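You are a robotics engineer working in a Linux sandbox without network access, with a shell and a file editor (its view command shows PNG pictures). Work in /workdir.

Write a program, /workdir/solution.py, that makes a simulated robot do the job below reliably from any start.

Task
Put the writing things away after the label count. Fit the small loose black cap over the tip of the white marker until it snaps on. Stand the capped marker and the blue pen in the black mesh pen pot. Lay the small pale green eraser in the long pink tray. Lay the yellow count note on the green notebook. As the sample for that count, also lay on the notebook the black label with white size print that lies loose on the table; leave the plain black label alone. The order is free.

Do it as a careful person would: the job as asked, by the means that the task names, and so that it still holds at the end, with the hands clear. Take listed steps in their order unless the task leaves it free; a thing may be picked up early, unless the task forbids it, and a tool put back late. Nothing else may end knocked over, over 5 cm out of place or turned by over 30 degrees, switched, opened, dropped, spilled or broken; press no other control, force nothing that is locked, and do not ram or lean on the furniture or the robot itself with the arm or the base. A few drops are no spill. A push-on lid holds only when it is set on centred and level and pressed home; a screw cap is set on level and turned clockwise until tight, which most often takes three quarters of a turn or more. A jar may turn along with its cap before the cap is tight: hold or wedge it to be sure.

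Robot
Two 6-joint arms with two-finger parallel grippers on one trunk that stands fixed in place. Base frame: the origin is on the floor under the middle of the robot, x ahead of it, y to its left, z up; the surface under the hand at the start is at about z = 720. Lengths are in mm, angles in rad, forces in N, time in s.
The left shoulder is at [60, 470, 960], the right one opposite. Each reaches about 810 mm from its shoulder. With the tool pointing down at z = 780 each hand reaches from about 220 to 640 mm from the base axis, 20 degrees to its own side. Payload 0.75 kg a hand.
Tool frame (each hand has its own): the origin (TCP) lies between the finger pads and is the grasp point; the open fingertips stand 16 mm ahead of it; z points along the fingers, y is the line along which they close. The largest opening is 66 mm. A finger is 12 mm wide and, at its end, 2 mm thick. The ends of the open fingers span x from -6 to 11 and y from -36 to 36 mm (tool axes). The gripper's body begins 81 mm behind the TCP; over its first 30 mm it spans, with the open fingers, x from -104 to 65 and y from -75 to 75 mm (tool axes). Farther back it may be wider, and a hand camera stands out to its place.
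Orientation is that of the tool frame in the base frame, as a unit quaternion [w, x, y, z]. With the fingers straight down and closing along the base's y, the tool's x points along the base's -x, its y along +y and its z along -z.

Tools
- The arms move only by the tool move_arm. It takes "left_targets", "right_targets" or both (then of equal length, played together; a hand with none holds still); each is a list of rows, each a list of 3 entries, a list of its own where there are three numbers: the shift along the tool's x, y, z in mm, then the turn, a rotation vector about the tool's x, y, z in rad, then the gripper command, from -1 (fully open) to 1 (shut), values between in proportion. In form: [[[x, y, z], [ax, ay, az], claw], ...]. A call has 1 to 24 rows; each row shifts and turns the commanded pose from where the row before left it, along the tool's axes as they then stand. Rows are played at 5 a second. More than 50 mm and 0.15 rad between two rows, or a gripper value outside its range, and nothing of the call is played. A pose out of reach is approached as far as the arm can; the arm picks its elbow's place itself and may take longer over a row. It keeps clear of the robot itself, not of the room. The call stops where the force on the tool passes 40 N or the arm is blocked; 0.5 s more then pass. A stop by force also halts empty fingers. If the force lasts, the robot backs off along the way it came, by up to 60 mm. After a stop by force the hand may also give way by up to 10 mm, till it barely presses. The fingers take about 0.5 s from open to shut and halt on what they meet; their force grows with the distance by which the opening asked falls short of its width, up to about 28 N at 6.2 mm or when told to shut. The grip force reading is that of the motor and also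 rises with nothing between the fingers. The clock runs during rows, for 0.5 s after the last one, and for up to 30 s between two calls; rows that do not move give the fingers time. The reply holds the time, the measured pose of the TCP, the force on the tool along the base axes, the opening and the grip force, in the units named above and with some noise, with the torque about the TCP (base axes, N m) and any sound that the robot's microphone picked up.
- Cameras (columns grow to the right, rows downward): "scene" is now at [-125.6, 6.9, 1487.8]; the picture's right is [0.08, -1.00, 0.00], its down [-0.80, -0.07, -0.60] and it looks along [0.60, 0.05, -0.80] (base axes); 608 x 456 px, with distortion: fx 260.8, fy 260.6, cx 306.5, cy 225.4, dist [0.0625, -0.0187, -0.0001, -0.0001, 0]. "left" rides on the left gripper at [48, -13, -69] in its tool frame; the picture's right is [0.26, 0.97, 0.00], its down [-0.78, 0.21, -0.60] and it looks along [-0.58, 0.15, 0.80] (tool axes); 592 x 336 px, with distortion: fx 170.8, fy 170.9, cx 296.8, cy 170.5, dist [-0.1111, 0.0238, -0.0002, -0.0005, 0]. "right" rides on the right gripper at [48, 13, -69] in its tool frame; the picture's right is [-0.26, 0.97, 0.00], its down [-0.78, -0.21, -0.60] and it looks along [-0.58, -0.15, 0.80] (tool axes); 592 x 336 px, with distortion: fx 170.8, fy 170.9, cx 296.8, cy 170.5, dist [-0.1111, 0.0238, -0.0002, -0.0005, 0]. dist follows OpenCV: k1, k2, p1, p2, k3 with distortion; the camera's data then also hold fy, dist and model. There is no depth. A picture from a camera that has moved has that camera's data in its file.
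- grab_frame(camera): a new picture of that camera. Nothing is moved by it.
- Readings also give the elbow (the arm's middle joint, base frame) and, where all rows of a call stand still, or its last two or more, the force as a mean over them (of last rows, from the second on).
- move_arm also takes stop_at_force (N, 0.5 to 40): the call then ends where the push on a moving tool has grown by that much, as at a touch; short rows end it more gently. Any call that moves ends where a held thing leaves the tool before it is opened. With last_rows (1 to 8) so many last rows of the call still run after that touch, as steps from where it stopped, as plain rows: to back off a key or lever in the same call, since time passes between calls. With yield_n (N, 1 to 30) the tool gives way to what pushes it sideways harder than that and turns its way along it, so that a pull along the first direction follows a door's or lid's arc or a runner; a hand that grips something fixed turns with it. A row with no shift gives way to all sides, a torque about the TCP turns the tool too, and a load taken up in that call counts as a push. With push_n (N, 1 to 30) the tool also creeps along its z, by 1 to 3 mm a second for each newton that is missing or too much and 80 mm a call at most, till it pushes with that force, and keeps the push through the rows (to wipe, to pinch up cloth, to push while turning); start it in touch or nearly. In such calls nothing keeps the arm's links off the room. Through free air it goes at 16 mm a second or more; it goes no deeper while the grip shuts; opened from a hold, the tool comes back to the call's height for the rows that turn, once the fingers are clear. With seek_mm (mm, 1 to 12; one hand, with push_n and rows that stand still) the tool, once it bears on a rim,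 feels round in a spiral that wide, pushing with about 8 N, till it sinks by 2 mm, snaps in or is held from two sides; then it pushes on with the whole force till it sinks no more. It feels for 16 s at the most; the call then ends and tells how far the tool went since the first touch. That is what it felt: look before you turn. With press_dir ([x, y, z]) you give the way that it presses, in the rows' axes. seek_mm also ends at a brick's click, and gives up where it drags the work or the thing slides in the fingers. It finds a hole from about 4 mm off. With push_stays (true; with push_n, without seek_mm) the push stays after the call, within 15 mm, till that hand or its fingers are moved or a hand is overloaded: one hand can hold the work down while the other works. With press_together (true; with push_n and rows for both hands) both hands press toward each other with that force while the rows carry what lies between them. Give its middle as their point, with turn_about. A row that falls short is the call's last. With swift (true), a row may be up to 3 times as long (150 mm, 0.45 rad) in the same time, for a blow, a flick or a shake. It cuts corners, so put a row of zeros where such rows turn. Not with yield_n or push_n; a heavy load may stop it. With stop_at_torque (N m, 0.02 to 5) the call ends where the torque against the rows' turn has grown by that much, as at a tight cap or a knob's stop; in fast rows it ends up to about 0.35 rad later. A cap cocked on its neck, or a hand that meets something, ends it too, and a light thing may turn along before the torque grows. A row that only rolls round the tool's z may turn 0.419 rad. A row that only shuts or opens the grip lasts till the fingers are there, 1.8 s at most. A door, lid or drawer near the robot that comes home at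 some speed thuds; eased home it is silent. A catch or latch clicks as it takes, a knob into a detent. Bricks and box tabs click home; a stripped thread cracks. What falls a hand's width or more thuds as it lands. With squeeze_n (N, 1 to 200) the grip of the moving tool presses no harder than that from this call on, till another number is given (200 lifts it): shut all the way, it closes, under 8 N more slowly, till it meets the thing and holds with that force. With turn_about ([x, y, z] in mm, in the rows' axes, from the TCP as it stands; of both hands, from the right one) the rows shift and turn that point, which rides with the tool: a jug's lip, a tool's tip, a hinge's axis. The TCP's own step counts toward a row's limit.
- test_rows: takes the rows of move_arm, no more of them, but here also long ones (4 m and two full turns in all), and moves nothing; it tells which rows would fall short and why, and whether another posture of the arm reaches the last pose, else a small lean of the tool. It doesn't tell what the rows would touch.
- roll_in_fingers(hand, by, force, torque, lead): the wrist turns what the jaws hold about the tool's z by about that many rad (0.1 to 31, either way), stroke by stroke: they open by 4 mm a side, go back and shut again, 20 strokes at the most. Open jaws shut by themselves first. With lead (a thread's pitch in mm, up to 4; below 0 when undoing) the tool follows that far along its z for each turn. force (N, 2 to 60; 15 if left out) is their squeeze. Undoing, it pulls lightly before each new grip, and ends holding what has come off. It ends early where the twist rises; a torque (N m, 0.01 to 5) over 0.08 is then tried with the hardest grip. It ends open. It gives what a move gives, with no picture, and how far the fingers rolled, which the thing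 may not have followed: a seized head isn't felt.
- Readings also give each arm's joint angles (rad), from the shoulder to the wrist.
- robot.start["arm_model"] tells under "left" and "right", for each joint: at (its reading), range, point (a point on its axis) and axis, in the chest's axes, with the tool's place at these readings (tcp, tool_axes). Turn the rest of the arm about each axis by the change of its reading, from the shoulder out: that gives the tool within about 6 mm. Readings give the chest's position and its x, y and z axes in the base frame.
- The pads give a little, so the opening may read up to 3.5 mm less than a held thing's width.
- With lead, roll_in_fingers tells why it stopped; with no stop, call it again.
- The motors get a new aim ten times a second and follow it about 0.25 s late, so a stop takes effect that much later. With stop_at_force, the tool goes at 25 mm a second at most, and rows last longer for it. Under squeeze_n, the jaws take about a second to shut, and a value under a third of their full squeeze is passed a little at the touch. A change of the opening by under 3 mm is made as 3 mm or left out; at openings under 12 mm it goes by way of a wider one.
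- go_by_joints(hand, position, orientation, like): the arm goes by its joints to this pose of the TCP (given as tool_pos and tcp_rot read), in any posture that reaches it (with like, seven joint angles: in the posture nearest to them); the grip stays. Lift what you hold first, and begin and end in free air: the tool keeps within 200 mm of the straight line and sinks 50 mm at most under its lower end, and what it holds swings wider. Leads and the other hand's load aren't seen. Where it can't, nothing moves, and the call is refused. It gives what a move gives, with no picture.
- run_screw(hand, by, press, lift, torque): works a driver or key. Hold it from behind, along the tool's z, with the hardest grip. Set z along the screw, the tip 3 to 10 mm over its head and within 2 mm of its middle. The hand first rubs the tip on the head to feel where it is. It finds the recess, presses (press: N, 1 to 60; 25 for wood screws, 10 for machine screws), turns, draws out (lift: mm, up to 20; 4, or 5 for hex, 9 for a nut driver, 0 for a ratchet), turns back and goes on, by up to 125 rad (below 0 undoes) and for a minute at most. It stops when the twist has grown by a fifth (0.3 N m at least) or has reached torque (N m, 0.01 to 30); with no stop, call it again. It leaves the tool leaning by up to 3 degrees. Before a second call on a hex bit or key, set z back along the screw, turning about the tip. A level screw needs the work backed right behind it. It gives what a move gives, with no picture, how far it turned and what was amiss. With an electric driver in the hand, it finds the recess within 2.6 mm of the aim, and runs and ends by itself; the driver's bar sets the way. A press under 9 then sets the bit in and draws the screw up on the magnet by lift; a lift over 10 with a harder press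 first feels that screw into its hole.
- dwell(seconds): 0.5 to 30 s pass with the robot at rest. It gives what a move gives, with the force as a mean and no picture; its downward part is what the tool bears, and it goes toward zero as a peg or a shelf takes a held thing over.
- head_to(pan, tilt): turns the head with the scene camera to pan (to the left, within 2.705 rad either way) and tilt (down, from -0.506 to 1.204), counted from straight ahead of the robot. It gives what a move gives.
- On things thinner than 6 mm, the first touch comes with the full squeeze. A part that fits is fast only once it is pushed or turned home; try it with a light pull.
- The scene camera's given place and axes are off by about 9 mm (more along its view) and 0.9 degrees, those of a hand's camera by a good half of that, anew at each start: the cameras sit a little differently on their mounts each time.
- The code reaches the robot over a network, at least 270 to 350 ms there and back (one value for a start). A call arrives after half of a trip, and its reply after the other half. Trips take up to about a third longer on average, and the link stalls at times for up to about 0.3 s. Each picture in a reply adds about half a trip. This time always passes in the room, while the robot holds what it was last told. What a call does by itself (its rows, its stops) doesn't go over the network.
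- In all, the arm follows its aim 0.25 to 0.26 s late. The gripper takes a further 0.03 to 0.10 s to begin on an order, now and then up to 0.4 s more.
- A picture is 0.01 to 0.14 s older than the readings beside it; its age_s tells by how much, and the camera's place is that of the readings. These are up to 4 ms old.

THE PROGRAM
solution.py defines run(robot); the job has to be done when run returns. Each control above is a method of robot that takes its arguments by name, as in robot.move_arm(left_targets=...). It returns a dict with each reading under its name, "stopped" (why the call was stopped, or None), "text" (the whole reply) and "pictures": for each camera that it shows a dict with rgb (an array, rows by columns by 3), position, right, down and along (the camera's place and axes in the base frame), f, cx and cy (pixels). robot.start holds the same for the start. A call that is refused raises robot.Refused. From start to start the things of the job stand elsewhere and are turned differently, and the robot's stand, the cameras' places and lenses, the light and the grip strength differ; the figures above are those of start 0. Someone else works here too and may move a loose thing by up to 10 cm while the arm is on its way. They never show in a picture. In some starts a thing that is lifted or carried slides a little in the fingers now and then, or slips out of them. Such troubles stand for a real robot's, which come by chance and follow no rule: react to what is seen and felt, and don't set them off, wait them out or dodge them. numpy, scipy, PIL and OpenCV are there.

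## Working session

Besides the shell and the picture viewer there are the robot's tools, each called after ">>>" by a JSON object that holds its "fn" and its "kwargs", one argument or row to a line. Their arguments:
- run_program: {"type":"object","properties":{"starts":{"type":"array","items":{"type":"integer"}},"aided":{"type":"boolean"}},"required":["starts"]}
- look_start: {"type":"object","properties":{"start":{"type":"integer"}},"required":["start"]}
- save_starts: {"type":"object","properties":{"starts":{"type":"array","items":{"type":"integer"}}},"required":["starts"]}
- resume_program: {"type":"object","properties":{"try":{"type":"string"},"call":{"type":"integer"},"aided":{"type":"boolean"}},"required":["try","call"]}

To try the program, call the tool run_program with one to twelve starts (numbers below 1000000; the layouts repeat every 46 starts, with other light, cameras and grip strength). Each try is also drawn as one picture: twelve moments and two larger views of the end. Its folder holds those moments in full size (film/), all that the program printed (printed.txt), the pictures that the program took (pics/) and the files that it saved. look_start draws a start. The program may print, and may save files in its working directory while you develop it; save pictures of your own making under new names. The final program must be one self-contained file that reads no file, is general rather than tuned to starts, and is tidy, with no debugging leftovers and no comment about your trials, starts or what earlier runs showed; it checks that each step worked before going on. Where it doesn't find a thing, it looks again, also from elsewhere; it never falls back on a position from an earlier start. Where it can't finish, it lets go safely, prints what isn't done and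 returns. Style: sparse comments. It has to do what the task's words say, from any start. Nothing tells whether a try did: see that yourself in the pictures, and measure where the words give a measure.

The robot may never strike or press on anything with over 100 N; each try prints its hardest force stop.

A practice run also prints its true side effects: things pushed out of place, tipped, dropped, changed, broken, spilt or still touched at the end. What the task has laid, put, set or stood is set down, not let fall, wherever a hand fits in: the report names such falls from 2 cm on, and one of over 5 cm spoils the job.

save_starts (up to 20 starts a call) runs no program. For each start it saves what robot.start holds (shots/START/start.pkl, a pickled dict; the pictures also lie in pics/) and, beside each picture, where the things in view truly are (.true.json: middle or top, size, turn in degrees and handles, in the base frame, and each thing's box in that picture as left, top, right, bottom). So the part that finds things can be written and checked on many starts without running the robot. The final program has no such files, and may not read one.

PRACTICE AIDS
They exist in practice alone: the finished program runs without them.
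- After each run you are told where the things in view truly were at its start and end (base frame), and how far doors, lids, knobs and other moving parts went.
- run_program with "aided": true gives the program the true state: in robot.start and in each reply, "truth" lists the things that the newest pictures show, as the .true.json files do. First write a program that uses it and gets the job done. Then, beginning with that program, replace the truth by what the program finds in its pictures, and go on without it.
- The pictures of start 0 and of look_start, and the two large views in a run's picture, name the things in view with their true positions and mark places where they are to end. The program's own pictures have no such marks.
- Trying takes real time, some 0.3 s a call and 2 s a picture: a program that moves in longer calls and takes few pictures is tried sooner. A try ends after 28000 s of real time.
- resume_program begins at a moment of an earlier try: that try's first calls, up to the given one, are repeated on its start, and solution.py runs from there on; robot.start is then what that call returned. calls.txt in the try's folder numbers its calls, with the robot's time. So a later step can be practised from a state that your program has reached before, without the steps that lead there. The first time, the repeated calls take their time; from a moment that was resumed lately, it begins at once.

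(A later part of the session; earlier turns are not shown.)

```bash
cd /workdir; cat src/p6_jobs.py
```

```text
# ---------------------------------------------------------------- the jobs

JOBS = ("eraser", "label", "capped marker", "pen", "note")
SHEETS = {"note": 41.0, "label": 25.0}  # the opening that bows each just enough to hold it
PICK_WIDTH = {"note": 52, "label": 33, "eraser": 32, "pen": 26, "marker": 30, "capped marker": 30, "cap": 34}
ROUND = np.radians(np.arange(0, 360, 30))
SEAT = 54.5  # the middle of the fitted cap, along the marker


def pinch(load):
    """Where the fingers hold a load, in their own frame."""
    return load.along((-4 * Z - load.p) @ load.axis)


def play(load, sideways=1.0):
    """Likely shifts and turns of a load in the fingers."""
    shifts, turns = np.diag((3.0, 0.4 * sideways, 3.0)), np.diag((0.025 * sideways, 0.12, 0.025 * sideways))
    return np.block([[shifts, np.zeros((3, 3))], [np.cross(turns, load.p - pinch(load)), turns]])


def slipped(load, turns, slides=(0,)):
    """The load, swung and slid in the fingers by each of these amounts."""
    grip = pinch(load)
    return [load.at(grip + rot(turn * Y) @ (load.along(slide) - grip), rot(turn * Y) @ load.R)
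            for turn in turns for slide in slides]


class Tidy(Desk):
    """The steps of the job."""

    def __init__(self, robot):
        super().__init__(robot)
        self.done, self.capped, self.printed = set(), False, False
        self.rested, self.nipped, self.sweeps = {}, {kind: [] for kind in SHEETS}, 0

    # -------- taking stock

    def take_stock(self, views=None):
        """Find everything afresh, and note what is where it belongs."""
        views = views or self.sweep()
        before = {kind: thing for kind, thing in self.things.items() if kind not in self.done}
        self.things, self.done = {}, set()
        for kind in FIXTURES:
            self.note(kind, self.find(kind, views, upright=kind == "pot") or before.get(kind))
        if all(not arm.load for arm in self.arms):
            bare, capped = (getattr(self.loose(kind, views), "match", 0) for kind in ("marker", "capped marker"))
            log("bare, capped", bare, capped)
            if max(bare, capped) > 0.85 and abs(bare - capped) > 0.1:
                self.capped = capped > bare
        loose = {}
        for kind in ["pen", "note", "eraser", "label"] + (["capped marker"] if self.capped else ["marker", "cap"]):
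            if all(not arm.load or arm.load.kind != kind for arm in self.arms):
                loose[kind], placed = self.loose(kind, views), self.put_away(kind, views)
                if placed and (not loose[kind] or placed.merit > loose[kind].merit - 0.1):
                    del loose[kind]
                    self.things[kind] = placed
                    self.done.add(kind)
        for kind in sorted(filter(loose.get, loose), key=lambda kind: -loose[kind].merit):
            taken = any(norm(thing.p - loose[kind].p) < 25 for thing in self.things.values())
            self.note(kind, self.loose(kind, views) if taken else loose[kind])
        self.things = {**before, **self.things}

    def note(self, kind, thing):
        if thing:
            self.things[kind] = thing

    def sweep(self):
        self.sweeps += 1
        for arm in self.arms:
            self.park(arm)
        views = [self.look()]
        for arm in self.arms:
            for place in SURVEY:
                with contextlib.suppress(Blocked):
                    self.visit(arm, np.add(place, (0, 0, 45 if arm.load else 30, (0, 20, -20)[self.sweeps % 3], 0, 0)))
                    views.append(self.look(arm))
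            self.park(arm)
        for kind in sorted(self.done):
            if not self.put_away(kind, views):
                views += self.peek(self.things[kind])
        return views

    def peek(self, thing):
        """A close picture of a thing, if a free hand can get over it."""
        over = at_height(thing.p, np.vstack(thing.pieces())[:, 2].max() + 50)
        options = [pose for yaw in ROUND for pose in leaning_grips(over, heading(yaw), (0, 15, 30, -15, -30))]
        for arm in sorted(self.arms, key=lambda arm: norm(over - arm.shoulder)):
            with contextlib.suppress(Blocked):
                if not arm.load:
                    self.travel(arm, *self.choose(arm, options, arm.width, via=[Z]))
                    view = self.look(arm)
                    self.park(arm)
                    return [view]
        return []

    def loose(self, kind, views):
        found = [self.find(kind, views)]
        if kind == "cap":
            found.append(self.find(kind, views, upright=True))
        if not any(found) and "notebook" in self.things:
            thing = self.on_notebook(kind, views)
            found.append(thing if thing and thing.merit > 0.9 else None)  # the cover's print can pass for a thing
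        return max(filter(None, found), key=lambda thing: thing.merit + 0.1 * thing.axis[2], default=None)

    def put_away(self, kind, views):
        """The thing, if the views show it where it belongs."""
        if kind in ("pen", "capped marker") and "pot" in self.things:
            return self.in_pot(kind, views)
        if kind == "eraser" and "tray" in self.things:
            tray = self.things["tray"]
            thing = self.find(kind, views, around(tray.p, 215), TABLE + 4, ignore=["tray"])
            return thing if thing and np.all(abs((thing.p - tray.p) @ tray.R)[:2] < tray.high[:2] - 7) else None
        if kind in SHEETS and "notebook" in self.things:
            return self.on_notebook(kind, views, Thing(kind, Z).high[0])

    def on_notebook(self, kind, views, margin=0.0):
        book = self.things["notebook"]
        thing = self.find(kind, views, around(book.p, 125), book.bottom + 13, ignore=["notebook"])
        return thing if thing and np.all(abs((thing.p - book.p) @ book.R)[:2] < book.high[:2] - margin) else None

    def in_pot(self, kind, views):
        """The stick, if its colour shows along a line from the pot's floor to its rim."""
        pot, model = self.things["pot"], Thing(kind, Z)
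        colour, part = model.parts[0]
        places = np.linspace(part[:, 0].min() + 8, part[:, 0].max() - 3, 16) - model.low[0]
        rng, best = np.random.default_rng(0), np.zeros((1, 4))
        for spread in (25, 10, 5, 2.5, 1):
            ends = (best[rng.integers(len(best), size=3000)] + rng.normal(0, spread, (3000, 4))).reshape(-1, 2, 2)
            ends /= np.maximum(np.linalg.norm(ends, axis=-1, keepdims=True) / 34, 1)
            feet = at_height(pot.p, TABLE + 4) + np.c_[ends[:, 0], np.zeros(3000)]
            axes = np.c_[ends[:, 1] - ends[:, 0], np.full(3000, 94)]
            axes /= np.linalg.norm(axes, axis=1)[:, None]
            score = top_view(views, feet[:, None] + places[:, None] * axes[:, None], [colour]).mean(1)
            best = ends.reshape(-1, 4)[np.argsort(-score)[:10]]
        k = score.argmax()
        thing = model.at(feet[k] - model.low[0] * axes[k], frame(axes[k], X))
        thing.match = thing.score = float(score[k])
        return thing if score[k] > 0.3 else None

    def need(self, *kinds):
        for kind in kinds:
            if kind not in self.things:
                raise Trouble(f"the {kind} wasn't found")
        return self.things[kinds[0]]

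    def confirm(self, kind, arm):
        del self.things[kind]
        thing = self.put_away(kind, [self.look(arm)])
        if not thing:
            raise Trouble(f"the {kind} isn't seen where it was put")
        self.things[kind] = thing
        self.done.add(kind)

    # -------- picking up and setting down

    def holding(self, arm):
        """A sheet can't be felt, so it counts as held till it has been set down."""
        return arm.load.kind in SHEETS or 4.5 < arm.width < 27

    def pick(self, arm, kind, grips):
        width = PICK_WIDTH[kind]
        self.choose(arm, grips(self.need(kind)), width, [kind], alone=True)
        self.park(arm.partner)
        for _ in range(3):
            if self.grasp(arm, kind, *self.approach(arm, kind, grips, width)):
                return
            log("missed", kind)
            self.doubt += 1
        raise Trouble(f"the {kind} wasn't gripped")

    def grasp(self, arm, kind, p, R):
        """Close on a thing and lift it. Tells whether it came along."""
        self.lower(arm, p, R)
        if kind in SHEETS:
            self.touch_down(arm, p, R)
            self.nip(arm, SHEETS[kind] - 1.5 * min(len(self.nipped[kind]), 3))
            self.nipped[kind].append(R[:, 1])
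        else:
            arm.fingers(0)
        thing = self.things.pop(kind)
        self.rested[kind] = thing.R
        arm.hold(thing)
        if kind not in SHEETS:  # the fingers have centred it and turned it square
            load = arm.load
            turn = turn_onto(load.axis, load.axis * ([1, 0, 1] if abs(load.axis[1]) < 0.7 else [0, 1, 0]))
            arm.load = load.at(turn @ load.p * [1, 0, 1], turn @ load.R)
        arm.lift_off()
        if kind == "note":  # it arches upward and can take a little more; the label would sag
            self.nip(arm, SHEETS[kind] - 2.5)
        above = p + (46 if kind in SHEETS else 30) * Z
        why = arm.line(above, R, step=10) and arm.line(above, R, step=10)
        if self.between_fingers(arm) if kind in SHEETS else self.holding(arm):
            self.check(arm, why)
            return True
        self.check(arm, arm.line(p + 5 * Z, R, step=10))
        self.things[kind], arm.load = thing, None
        arm.fingers(PICK_WIDTH[kind], steps=3)
        arm.resync()
        arm.line(p + 30 * Z, R)
        return False

    def nip(self, arm, opening):
        """Close to an opening and stay there; the gripper would make up an overshoot by a step of 3 mm."""
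        for _ in range(2):
            if arm.width > opening + 2:
                arm.fingers(opening, steps=2 if arm.width > opening + 6 else 1)
        arm.opening = min(opening, arm.width)

    def between_fingers(self, arm):
        p, R = arm.pose()
        view = arm.look()
        view.clear[:] = 1
        zone = p + corners((-7, -4, -1), (-3, 0, 3), (0, -3, -6))[None] @ R.T
        share = top_view([view], zone, [arm.load.colour]).mean()
        log("share", share)
        return share > 0.2

    def touch_down(self, arm, p, R):
        """Rest both fingertips on the table; one that hovers by half a millimetre would miss a sheet's edge."""
        arm.settle(2.0, roll=0.005)
        arm.press(-7 * Z)
        for _ in range(5):
            roll = arm.pose()[1][2, 1]
            log("roll", np.degrees(roll), arm.pose()[0] - p)
            if abs(roll) * arm.width < 0.2:
                break
            R = R @ rot(0.8 * roll * X)
            arm.line(p, R, push=-7 * Z)

    def release_width(self, arm):
        if arm.load.kind in SHEETS:
            return 2 * arm.load.high[0] + 8
        return min(arm.width + (20 if abs(arm.load.axis[2]) > 0.9 else 11), OPEN)

    def set_down(self, arm, targets, onto=None, rise=35.0):
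        """Carry the load to the best of some targets, look at what it goes onto, and let it go there."""
        def options():
            for cost, target in targets():
                p, R = arm.pose_for(target)
                yield cost + 6 * np.arccos(-R[2, 2]), p, R

        kind, width = arm.load.kind, self.release_width(arm)
        for _ in range(5):
            p, R = self.choose(arm, options(), width, [onto], [rise * Z])
            self.travel(arm, p + rise * Z, R)
            if onto:
                old, load, views = self.things[onto], arm.load, [self.look(arm)]
                if not self.holding(arm):
                    raise Trouble(f"the {kind} slipped out")
                moved = self.refind(onto, views)
                if onto == "pot":
                    self.sight_load(arm, views)
                if moved > (25 if onto == "notebook" else 8):
                    continue
                p, R = arm.pose_for(load.at(p + R @ load.p + self.things[onto].p - old.p, R @ load.R))
            if onto == "pot":  # its foot passes the rim in the middle
                foot = p + R @ arm.load.along(arm.load.low[0])
                for height in (106, 75):
                    self.check(arm, arm.line(p + level(self.things[onto].p - foot) + height * Z, R, step=12))
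                    arm.settle(2.0, tries=2)
            self.check(arm, arm.line(p + 9 * Z, R, step=14))
            if onto != "pot" or self.things[onto].fit([self.look(arm)]).match > 0.33:
                break
            self.check(arm, arm.line(p + rise * Z, R, step=14))
        else:
            raise Trouble(f"the {onto} keeps moving")
        arm.settle(1.5, tries=2)
        self.check(arm, arm.line(p, R, step=4, push=0 * Z))
        if onto == "pot":
            self.feel_floor(arm, p, R)
        self.things[kind], arm.load = arm.held(), None
        arm.fingers(width, steps=3)
        arm.lift_off()
        arm.line(p + 55 * Z, R, step=14)

    def feel_floor(self, arm, p, R):
        """Go on along the fingers till the load stands, then take the push off it."""
        aims, start = [arm.aim], arm.pose()[0]
        for depth in range(3, 22, 3):
            self.check(arm, arm.line(p + depth * R[:, 2], R, push=0 * Z))
            aims.append(arm.aim)
            log("floor", depth, (arm.pose()[0] - start) @ R[:, 2])
            if (arm.pose()[0] - start) @ R[:, 2] < depth - 4:
                break
        arm.send(aims[-2:-1] * 2)
        arm.resync()

    def sight_load(self, arm, views):
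        """See how the load really sits in the fingers; it may have slid or swung."""
        load, views = arm.load, [view.within(*view.hands[arm]) for view in views]

        def best(guesses):
            return max((guess.fit(views, play(load), (9, 6, 4, 2.5)) for guess in guesses),
                       key=lambda fit: fit.match - 0.15 * norm(fit.axis - load.axis) - 0.002 * norm(fit.p - load.p))

        fit = best(slipped(load, (0, -0.15, 0.15)))
        if fit.match < 0.6:
            fit = best(slipped(load, np.linspace(-1.2, 1.2, 13), (0, -10, 10)))
        if fit.match < 0.3:
            raise Trouble(f"the {load.kind} isn't seen in the fingers")
        arm.load = fit
        return fit.match

    def spots(self, step=20):
        return grid(max(self.near + 60, 240), self.back - 40, -330, 330, step).reshape(-1, 3)

    def gap(self, points, ignore=()):
        """Room on the table around these points."""
        return np.min([thing.distance(points + 2 * Z) for thing in self.obstacles(ignore)], 0)

    def lay_down(self, arm, for_arm=None, tilts=(0,)):
        """Set the load on a free part of the table, within easy reach of an arm."""
        kind, for_arm = arm.load.kind, for_arm or arm
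        spots = self.spots()

        def targets():
            for turn, tilt in itertools.product(ROUND, tilts):
                thing = arm.load.at(np.zeros(3), rot(turn * Z) @ self.rested[kind] @ rot(-tilt * Y))
                ends = np.linspace(-1, 1, 7)[:, None, None] * thing.high[0] * level(thing.axis)
< truncated lines 320-489 >
... 15, -15)):
                if R[:, 0] @ cap.axis < 0 and R[:, 2] @ cap.axis < 0.1:  # its mouth is ahead, in sight of the camera
                    yield cost + 14 * R[:, 2] @ cap.axis, p, R
            return
        for yaw, pitch, roll in itertools.product(ROUND, (0, 8, -8, 16, -16, 24, -24), (0, 6, -6)):
            for cost, p, R in leaning_grips(cap.p, heading(yaw), [pitch], [roll], both_ways=False):
                yield cost + 5 * np.cos(yaw) ** 2, cap.p + 1.5 * Z, R

    def right_poses(self, place):
        """Poses of the right hand with its load on the axis of the left hand's stick."""
        stick, across = self.left.held(), self.left.pose()[1][:, 2]
        for roll in np.r_[ROUND, ROUND + 0.26]:
            p, R = self.right.pose_for(self.right.load.at(stick.along(place), stick.R @ rot(roll * X)))
            if R[2, 2] < -0.45:
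                yield 5 * (1 - abs(R[:, 1] @ across)) + 2 * R[2, 2], p, R

    def meet(self, place, width):
        """Hold the stick out, and bring the right hand's load onto its axis short of a place."""
        left, right = self.arms
        if abs(right.load.axis[2]) > 0.7:
            slopes_and_rolls = (1.0, 0), (1.4, 0)
        else:  # a cap that is held across needs the hands at right angles around the stick
            slopes_and_rolls = (0.25, -0.75), (0.25, 0.75)
        x = max((self.near + self.back) / 2 - 20, 320)
        places = list(itertools.product(((x, 20, 855), (x, 70, 885), (x + 40, 20, 900), (x - 30, -20, 930)),
                                        (0, 0.4, -0.4), slopes_and_rolls))
        if self.doubt:
            self.dice.shuffle(places)
        for end, turn, (slope, wish) in places:
            axis, options = rot(turn * Z) @ unit([0, -1, slope]), []
            fingers = rot(wish * axis) @ frame(axis, -Z)[:, 2]
            for roll in np.r_[ROUND, ROUND + 0.26]:
                p, R = left.pose_for(left.load.at(end - left.load.high[0] * axis, frame(axis, Z) @ rot(roll * X)))
                if R[2, 2] < -0.4:
                    options.append((8 * norm(R[:, 2] - fingers), p, R))
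            with contextlib.suppress(Blocked):
                self.park(right)
                self.travel(left, *self.choose(left, options, OPEN * 0.6, via=[-20 * axis]))
                left.settle(2.0, tries=1)
                self.sight_load(left, [self.look(left)])
                axis = left.held().axis
                p, R = self.choose(right, self.right_poses(place), width, via=[80 * axis], bare=True)
                self.travel(right, p + 80 * axis, R)
                return
        raise Blocked("the hands find no place to meet")

    def on_axis(self, place):
        """The pose that puts the right hand's load on the stick's axis at a place, keeping its roll."""
        stick, load = self.left.held(), self.right.held(self.right.goal)
        return self.right.pose_for(load.at(stick.along(place), turn_onto(load.axis, stick.axis) @ load.R))

    def line_up(self, place, step=12.0):
        self.check(self.right, self.right.line(*self.on_axis(place), step=step))

    def look_between(self):
        """Both hands' pictures of the front end of the left hand's stick."""
        stick = self.left.held()
        return [self.look(arm, stick.along(stick.high[0])) for arm in self.arms]

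    def move_both(self, aims, steps=1):
        rows = {arm.side + "_targets": arm.rows([*np.linspace(arm.aim, aim, steps + 1)[1:], aim], [0] * (steps + 1))
                for arm, aim in zip(self.arms, aims)}
        reply = self.robot.move_arm(**rows)
        for arm, aim in zip(self.arms, aims):
            arm.take(reply)
            arm.aim = arm.q.copy() if reply["stopped"] else aim
            arm.adrift |= bool(reply["stopped"])
            arm.resync()
        self.check(self.right, reply["stopped"])

    def fit_both(self, views, marker, cap):
        """Fit both loads at once, with what the arms' readings disagree by. Blur changes how thick each looks."""
        plays = 0.5 * play(marker), 0.5 * play(cap, 0.05)

        def loads(x):
            return marker.moved(x[:6] @ plays[0]), cap.moved(x[6:12] @ plays[1])

        def shown(x):
            pairs = []
            for view, (arm, load, girth) in itertools.product(views, zip(self.arms, loads(x), 1 + 0.05 * x[15:])):
                p, R = view.hands[arm]
                shift = 0 if arm is view.arm else 2 * arm.sign * x[12:15]
                pairs.append((view, load.at(p + R @ load.p + shift, R @ load.R * [1, girth, girth])))
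            return pairs

        x, match = fit_outlines(shown, 17, (9, 6, 4, 2.5))
        return match, *loads(x), 2 * x[12:15]

    def sight_both(self, views):
        """The best fit from several guesses, first for the marker and then for the cap."""
        marker, cap = self.left.load, self.right.load

        def merit(fit):
            return fit[0] - 0.001 * norm(fit[2].p - cap.p) - 0.03 * norm(fit[2].axis - cap.axis)

        best = max((self.fit_both(views, guess, cap) for guess in slipped(marker, np.linspace(-0.24, 0.24, 7))), key=merit)
        for guesses in slipped(cap, (0, -0.2, 0.2), (0, -6, 6)), slipped(cap, (-0.5, 0.5, -0.8, 0.8), (0, -8, 8)):
            best = max(best, *(self.fit_both(views, best[1], guess) for guess in guesses), key=merit)
            if best[0] > 0.75:
                break
        match, marker, self.right.load, shift = best
        self.left.load = marker.at(marker.p + shift @ self.left.pose()[1])
        log("both", match, shift)

    def aim_cap(self):
        """See from both hands where tip and mouth are. The cap stands aside, or it would hide the tip."""
        left, right = self.arms
        views = []
        for place, aside in ((38, 32), (29, 22)):
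            p, R = self.on_axis(SEAT + place)
            away = -frame(left.held().axis, R[:, 0] + R[:, 2])[:, 2]
            options = [(aside - shift, p + shift * away, R) for shift in (aside, 17)]
            options.append((40, *self.on_axis(SEAT + 40)))
            p, R = self.choose(right, options, right.width, via=[Z], bare=True)
            self.check(right, right.line(p, R, step=12, rest=2))
            views += self.look_between()
        for arm in self.arms:
            if not self.holding(arm):
                raise Trouble(f"the {arm.load.kind} slipped out")
        self.sight_both(views)
        log("aimed", left.load.p, left.load.axis * 100, right.load.p, right.load.axis * 100)
        self.line_up(SEAT + 68)

    def to_go(self, joints=(None, None)):
        """Where the cap's mouth is, from where it has to be: along the marker, and twice across it."""
        marker, cap = (arm.held(q) for arm, q in zip(self.arms, joints))
        return marker.R.T @ (cap.along(cap.low[0]) - marker.along(SEAT + cap.low[0]))

    def close_in(self, distance, steer=True):
        """Move the cap along the marker. Only the wrists steer, as the big joints jump when they turn back."""
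        left, right = self.arms
        joints, step = np.r_[left.q, right.q], np.zeros(12)
        step[6:] = np.linalg.solve(right.jacobian(right.q), np.r_[-distance * left.held().axis, 0, 0, 0])
        if steer:
            off = self.to_go()[1:]
            J = np.array([self.to_go((joints + 1e-4 * d).reshape(2, 6))[1:] - off for d in np.eye(12)]).T / 1e-4
            pair = max(map(list, itertools.combinations((3, 4, 9, 10), 2)), key=lambda k: abs(np.linalg.det(J[:, k])))
            step[pair] -= np.clip(0.7 * np.linalg.solve(J[:, pair], off), -0.03, 0.03)
        self.move_both([left.aim + step[:6], right.aim + step[6:]])

    def push_cap_home(self):
        """Tells whether the cap was heard to snap on. If not, it is drawn back."""
        self.right.snapped, depths, waits = False, [], 6
        for _ in range(45):
            depth, off = self.to_go()[0], norm(self.to_go()[1:])
            log("in", 0, depth, off, self.right.snapped)
            stuck = len(depths) > 1 and depths[-2] - depth < 2
            if self.right.snapped or stuck or depth < 3 or depth < 22 and off > 4.5:
                break
            if 29 < depth < 37 and off > 0.9 and waits:
                waits -= 1
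                self.close_in(0)
            else:
                depths += [depth] if depth < 32 else []
                self.close_in(8 if depth > 46 else 3, steer=depth > 17)
        if not self.right.snapped and self.to_go()[0] < 11:
            axis, neutral = self.left.held().axis, [arm.aim for arm in self.arms]

            def press(force):
                self.move_both([aim + arm.leaning(arm.sign * force * axis, aim)
                                for arm, aim in zip(self.arms, neutral)], steps=3)
            for force in range(4, 23, 3):
                press(force)
                log("push", force, self.to_go()[0], norm(self.to_go()[1:]), self.right.snapped)
                if self.right.snapped or self.to_go()[0] < -7:
                    break
            press(2)
        if not self.right.snapped:
            self.line_up(self.to_go()[0] + SEAT + 20, step=4)
            self.line_up(SEAT + 60)
        return self.right.snapped

    def cap_marker(self):
        left, right = self.arms
        self.need("marker", "cap")
        self.fetch(left, "marker", self.offering_grips)
        self.fetch(right, "cap", self.cap_grips)
        for _ in range(4):
            self.meet(SEAT, right.width)
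            self.aim_cap()
            if self.push_cap_home():
                break
            self.doubt += 1
            if abs(right.load.axis[2]) < 0.7:  # it was lying, so either end may be the open one
                self.park(left)
                self.lay_down(right)
                cap = self.things["cap"]
                self.things["cap"] = cap.at(cap.p, rot(np.pi * Z) @ cap.R)
                self.fetch(right, "cap", self.cap_grips)
        else:
            raise Trouble("the cap doesn't snap on")
        self.capped, self.rested["capped marker"] = True, self.rested["marker"]
        left.load = Thing("capped marker", left.load.p, left.load.R)
        if abs(right.load.axis[2]) > 0.9:
            right.hold(left.held())
            self.withdraw(left)
        else:
            self.withdraw(right)

    def withdraw(self, arm):
        """Let go of what the other hand holds too."""
        arm.load = None
        arm.fingers(40)
        arm.resync()
        p, R = arm.pose()
        self.check(arm, arm.line(p - 60 * R[:, 2], R, step=12))

    def hand_over(self):
        """The right hand takes the stick by its front end, in line with the fingers."""
        left, right = self.arms
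        right.load, right.opening = left.load.at((left.load.high[0] - 20) * Z, frame(-Z, X)), 34
        try:
            self.meet(0, 34)
            for place in (44, 30):
                self.line_up(place)
                right.settle(1.0, slack=left.held().axis)
                self.sight_load(left, self.look_between())
            self.line_up(0, step=8)
            right.settle(0.8, slack=left.held().axis)
            right.fingers(0)
            if not self.holding(right) or not self.holding(left):
                raise Trouble(f"the {left.load.kind} wasn't handed over")
        except (Trouble, self.robot.Refused):
            self.withdraw(right)
            raise
        right.hold(left.held())
        self.withdraw(left)

    def stick(self, kind):
        left, right = self.arms

        def targets():
            """Poses in which it leans on the rim already."""
            pot, load = self.things["pot"], right.load
            others = [self.things[name] for name in self.done & {"pen", "capped marker"}]
            for way, roll in itertools.product(map(heading, ROUND), ROUND):
                foot, axis = at_height(pot.p, TABLE + 3) + (16 - load.high[1]) * way, unit(Z + 0.2 * way)
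                thing = load.at(foot - load.low[0] * axis, frame(axis, way) @ rot(roll * X))
                shaft = np.linspace(foot, thing.along(load.high[0]), 8)
                crowding = sum(30 * ramp(other.distance(shaft).min(), 30, 5) + 5 * way @ unit(level(other.axis))
                               for other in others)
                yield crowding + 2 * abs(right.pose_for(thing)[1][:, 1] @ way), thing

        self.need("pot")
        if kind == "capped marker" and not self.capped:
            self.cap_marker()
        if not right.load:
            if not left.load:
                self.fetch(left, kind, self.offering_grips)
            self.hand_over()
        self.sight_load(right, [self.look(arm) for arm in self.arms])
        self.park(left)
        self.set_down(right, targets, "pot", rise=150)
        self.confirm(kind, right)

    # -------- the whole job

    def recover(self, tilts=(0,)):
        """Free both hands and bring them clear."""
        for arm in self.arms[::-1]:
            with contextlib.suppress(Trouble, self.robot.Refused):
                arm.resync()
                if arm.load and not self.holding(arm):
                    arm.load = None
                if not arm.load:
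                    arm.fingers(max(arm.width, 30))
                if arm.pose()[0][2] < TABLE + 30:
                    arm.lift_off()
                    arm.line(arm.pose()[0] + 35 * Z)
        for arm in self.arms[::-1]:
            with contextlib.suppress(Trouble, self.robot.Refused):
                if arm.load:
                    self.lay_down(arm, tilts=tilts)

    def left_to_do(self):
        return [job for job in JOBS if job not in self.done]

    def work(self):
        tries = collections.Counter()
        self.take_stock(self.survey())
        while self.left_to_do():
            held = [arm.load.kind if arm.load.kind in JOBS else "capped marker" for arm in self.arms if arm.load]
            job = min(held or self.left_to_do(), key=lambda job: tries[job] // 2)
            if tries[job] >= 10:
                break
            log("job", job)
            self.doubt = min(tries[job], 4)
            tries[job] += 1
            try:
                if job == "eraser":
                    self.eraser()
                elif job in SHEETS:
                    self.sheet(job)
                else:
                    self.stick(job)
            except (Trouble, self.robot.Refused) as trouble:
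                print(f"{job}: {trouble}")
                if isinstance(trouble, Blocked):  # another job may make room
                    tries[job] += 1
                self.recover()
            with contextlib.suppress(Trouble, self.robot.Refused):
                self.take_stock()


def log(*words):
    pass


def run(robot):
    tidy = Tidy(robot)
    try:
        tidy.work()
    except (Trouble, robot.Refused) as trouble:
        print("Stopped:", trouble)
    tidy.recover(tilts=(0, 0.5, 0.8, 1.2))
    for arm in tidy.arms:
        with contextlib.suppress(Trouble, robot.Refused):
            tidy.park(arm)
    print("Not done: " + ", ".join(tidy.left_to_do()) if tidy.left_to_do() else "Everything is put away.")
```

```bash
cd /workdir; sed -n 315,492p src/p6_jobs.py
```

```text
        def targets():
            for turn, tilt in itertools.product(ROUND, tilts):
                thing = arm.load.at(np.zeros(3), rot(turn * Z) @ self.rested[kind] @ rot(-tilt * Y))
                ends = np.linspace(-1, 1, 7)[:, None, None] * thing.high[0] * level(thing.axis)
                gaps = self.gap(spots + ends).min(0)
                far = np.linalg.norm(spots - at_height(for_arm.shoulder, TABLE), axis=1)
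                costs = 8 * ramp(gaps, 50, 15) + 0.15 * np.maximum(far - 530, 0) + 5 * ramp(spots[:, 0], 300, 240)
                costs += 0.005 * np.linalg.norm(spots - arm.pose()[0], axis=1) + 1 - np.cos(turn) + 40 * tilt
                height = (4 if kind in SHEETS else 0.5) - thing.bottom
                for k in np.flatnonzero(gaps > 12):
                    yield costs[k], thing.at(spots[k] + height * Z)

        self.set_down(arm, targets)
        thing = self.things[kind]
        model = resting(kind, upright=thing.upright)
        self.things[kind] = model.at(at_height(thing.p, model.p[2]), rot(bearing(thing.axis) * Z) @ model.R)

    def cross_grips(self, thing, places=(0,), pitches=range(-40, 41, 10), rolls=(0, 8, -8, 15, -15),
                    skews=range(-30, 31, 15)):
        """Grips across a lying thing. A skew grip turns it as the fingers shut, which needs room."""
        others = [other for other in self.things.values() if other.kind not in (thing.kind, *SHEETS)]
        for place, skew in itertools.product(places, np.radians(skews)):
            p = at_height(thing.along(place), thing.bottom + max(1.7, thing.high[2] - 4.2))
            shaft = p + np.linspace(thing.low[0] - place, thing.high[0] - place, 9)[:, None] * (rot(skew * Z) @ thing.axis)
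            if not skew or all(other.distance(shaft).min() > 12 for other in others):
                for cost, p, R in leaning_grips(p, rot(skew * Z) @ thing.R[:, 1], pitches, rolls):
                    yield cost + 0.08 * abs(place) + 20 * abs(skew), p, R

    def any_grips(self, thing):
        if thing.kind == "cap":
            yield from self.cap_grips(thing)
        elif thing.kind == "eraser":
            yield from self.cross_grips(thing)
            for cost, p, R in self.cross_grips(thing.at(thing.p, rot(np.pi / 2 * Z) @ thing.R)):
                yield cost + 6, p, R
        else:
            yield from self.cross_grips(thing, np.linspace(-0.45, 0.45, 5) * thing.high[0])

    def fetch(self, arm, kind, grips):
        """Pick a thing up; if that is too awkward, one hand first moves it to a better place."""
        for _ in range(2):
            with contextlib.suppress(Blocked):
                return self.pick(arm, kind, grips)
            thing = self.need(kind)
            for mover in sorted(self.arms, key=lambda arm: norm(thing.p - arm.shoulder)):
                with contextlib.suppress(Blocked):
                    if not mover.load:
                        self.pick(mover, kind, self.any_grips)
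                        break
            else:
                break
            self.lay_down(mover, arm)
        self.pick(arm, kind, grips)

    # -------- eraser

    def eraser(self):
        def targets():
            tray = self.things["tray"]
            rested = self.rested["eraser"]
            for place, turn, tilt in itertools.product(np.arange(-180, 181, 20), ROUND, (0, 0.15, -0.15)):
                R = rot((bearing(tray.axis) - bearing(rested[:, 0]) + turn) * Z) @ rested
                p = at_height(tray.along(place), TABLE + 8.5 + 9 * abs(tilt))
                yield (3 * abs(np.sin(turn)) + 20 * abs(tilt) + 0.003 * norm(p - self.right.pose()[0]),
                       self.right.load.at(p, rot(tilt * tray.axis) @ R))

        self.need("eraser", "tray")
        self.fetch(self.right, "eraser", self.any_grips)
        self.set_down(self.right, targets, "tray")
        self.confirm("eraser", self.right)

    # -------- note and label

    def bow_grips(self, sheet):
        """Grips on two opposite edges. Bowed one way and then the other, paper would crumple."""
        ways = sheet.R.T[:2 if sheet.kind == "note" else 1]
        if self.nipped[sheet.kind]:
            ways = [max(ways, key=lambda way: abs(way @ self.nipped[sheet.kind][-1]))]
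        for way in ways:
            yield from leaning_grips(at_height(sheet.p, sheet.bottom + 2), way, [0])

    def approach(self, arm, kind, *args, **options):
        pose = super().approach(arm, kind, *args, **options)
        if kind == "label" and not self.printed:
            label = self.things.pop(kind)
            face = label.p + grid(-11, 11.5, -4.5, 5, 0.5, 0) @ label.R.T
            blue = self.last_view.sample(face, self.last_view.light)[..., 2]
            self.printed = np.percentile(blue, 97) > 1.35 * np.median(blue)
            if not self.printed:
                self.leave.append(label)
                raise Trouble("this label is the plain one")
            self.things[kind] = label
        return pose

    def slide(self, kind):
        """Slide a sheet with the fingertips toward where the left hand can take it."""
        sheet = self.things[kind]
        size, width = sheet.high[0] + 4, round(sheet.high[0] * 0.8)
        room = self.clearance(self.left, 2 * size, [kind], alone=True)

        def awkward(p):
            gap = max(room(p, R) for cost, p, R in self.bow_grips(sheet.at(p)) if cost == 0)
            return max(0, norm(level(p - self.left.shoulder)) - 550) + 3 * np.clip(25 - gap, 0, 35)

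        def touches(sheet):
            for yaw, lean in itertools.product(ROUND, (0, 10, 20, 30, -10, -20, -30)):
                p, closing = at_height(sheet.p, TABLE + 2.5), rot(yaw * Z) @ sheet.axis
                for cost, p, R in leaning_grips(p, closing, [lean], both_ways=False):
                    yield cost + abs(np.sin(yaw)), p, R

        goals = self.spots()
        goals = goals[np.linalg.norm(goals - sheet.p, axis=1) < 260]
        ways = np.linspace(at_height(sheet.p, TABLE), goals, 20)[3:]
        goals = goals[self.gap(ways, [kind]).min(0) > min(size + 8, self.gap(sheet.p, [kind]) - 2)]
        now = awkward(sheet.p)
        ranked = sorted((awkward(p) + 0.08 * norm(p - sheet.p), k) for k, p in enumerate(goals))
        arms = sorted(self.arms, key=lambda arm: norm(sheet.p - arm.shoulder))
        for (cost, k), arm in itertools.product(ranked[:12] + ranked[12::5], arms):
            shift = level(goals[k] - sheet.p)
            if cost > now - 8:
                break
            try:
                self.choose(arm, touches(sheet), width, [kind], (42 * Z, shift), alone=True)
            except Blocked:
                continue
            self.park(arm.partner)
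            p, R = self.approach(arm, kind, touches, width, via=[shift])
            if norm(self.things[kind].p - sheet.p) < 10:
                self.lower(arm, p, R)
                arm.press(-7 * Z)
                self.check(arm, arm.line(p + shift - Z, R, step=9, push=-7 * Z))
                self.things[kind] = self.things[kind].at(self.things[kind].p + level(arm.pose()[0] - p))
                arm.lift_off()
                arm.line(p + shift + 42 * Z, R)
                self.refind(kind, [self.look(arm)])
            return
        raise Blocked(f"there is no way to slide the {kind}")

    def sheet(self, kind):
        def targets():
            book, load = self.things["notebook"], self.left.load
            for x, y in itertools.product(np.arange(-36, 37, 18), np.arange(-60, 61, 20)):
                p = at_height(book.p + book.R @ [x, y, 0], book.bottom + 13 + 5)
                apart = self.gap(p, [kind, "notebook"]) - load.high[0]
                for turn in ROUND:
                    yield (0.02 * np.hypot(x, y) + 20 * ramp(apart, 30, 0) + 1 - np.cos(turn),
                           load.at(p, rot(turn * Z) @ self.rested[kind]))

        sheet = self.need(kind, "notebook")
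        if self.gap(sheet.p, ["notebook", *SHEETS]) < sheet.high[1] - 3:
            raise Blocked(f"something lies on the {kind}")
        for _ in range(5):
            with contextlib.suppress(Blocked):
                self.pick(self.left, kind, self.bow_grips)
                break
            self.slide(kind)
        else:
            raise Trouble(f"the {kind} didn't slide")
        self.set_down(self.left, targets, "notebook")
        self.confirm(kind, self.left)
        self.printed = False

    # -------- marker and pen

    def offering_grips(self, stick):
        """Grips that leave the stick's front end free and in sight of the hand's camera."""
        for back in (46, 52):
            for cost, p, R in self.cross_grips(stick, [stick.high[0] - back], (0, 10, -10, 20, -20), (0, 8, -8), [0]):
                if R[:, 0] @ stick.axis > 0 and R[:, 2] @ stick.axis > -0.25:
                    yield cost + 0.2 * (back - 46) - 4 * R[:, 2] @ stick.axis, p, R

    def cap_grips(self, cap):
        if abs(cap.axis[2]) < 0.9:
            for cost, p, R in self.cross_grips(cap, [3], range(-30, 31, 10), skews=(0, 15, -15)):
                if R[:, 0] @ cap.axis < 0 and R[:, 2] @ cap.axis < 0.1:  # its mouth is ahead, in sight of the camera
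                    yield cost + 14 * R[:, 2] @ cap.axis, p, R
            return
```

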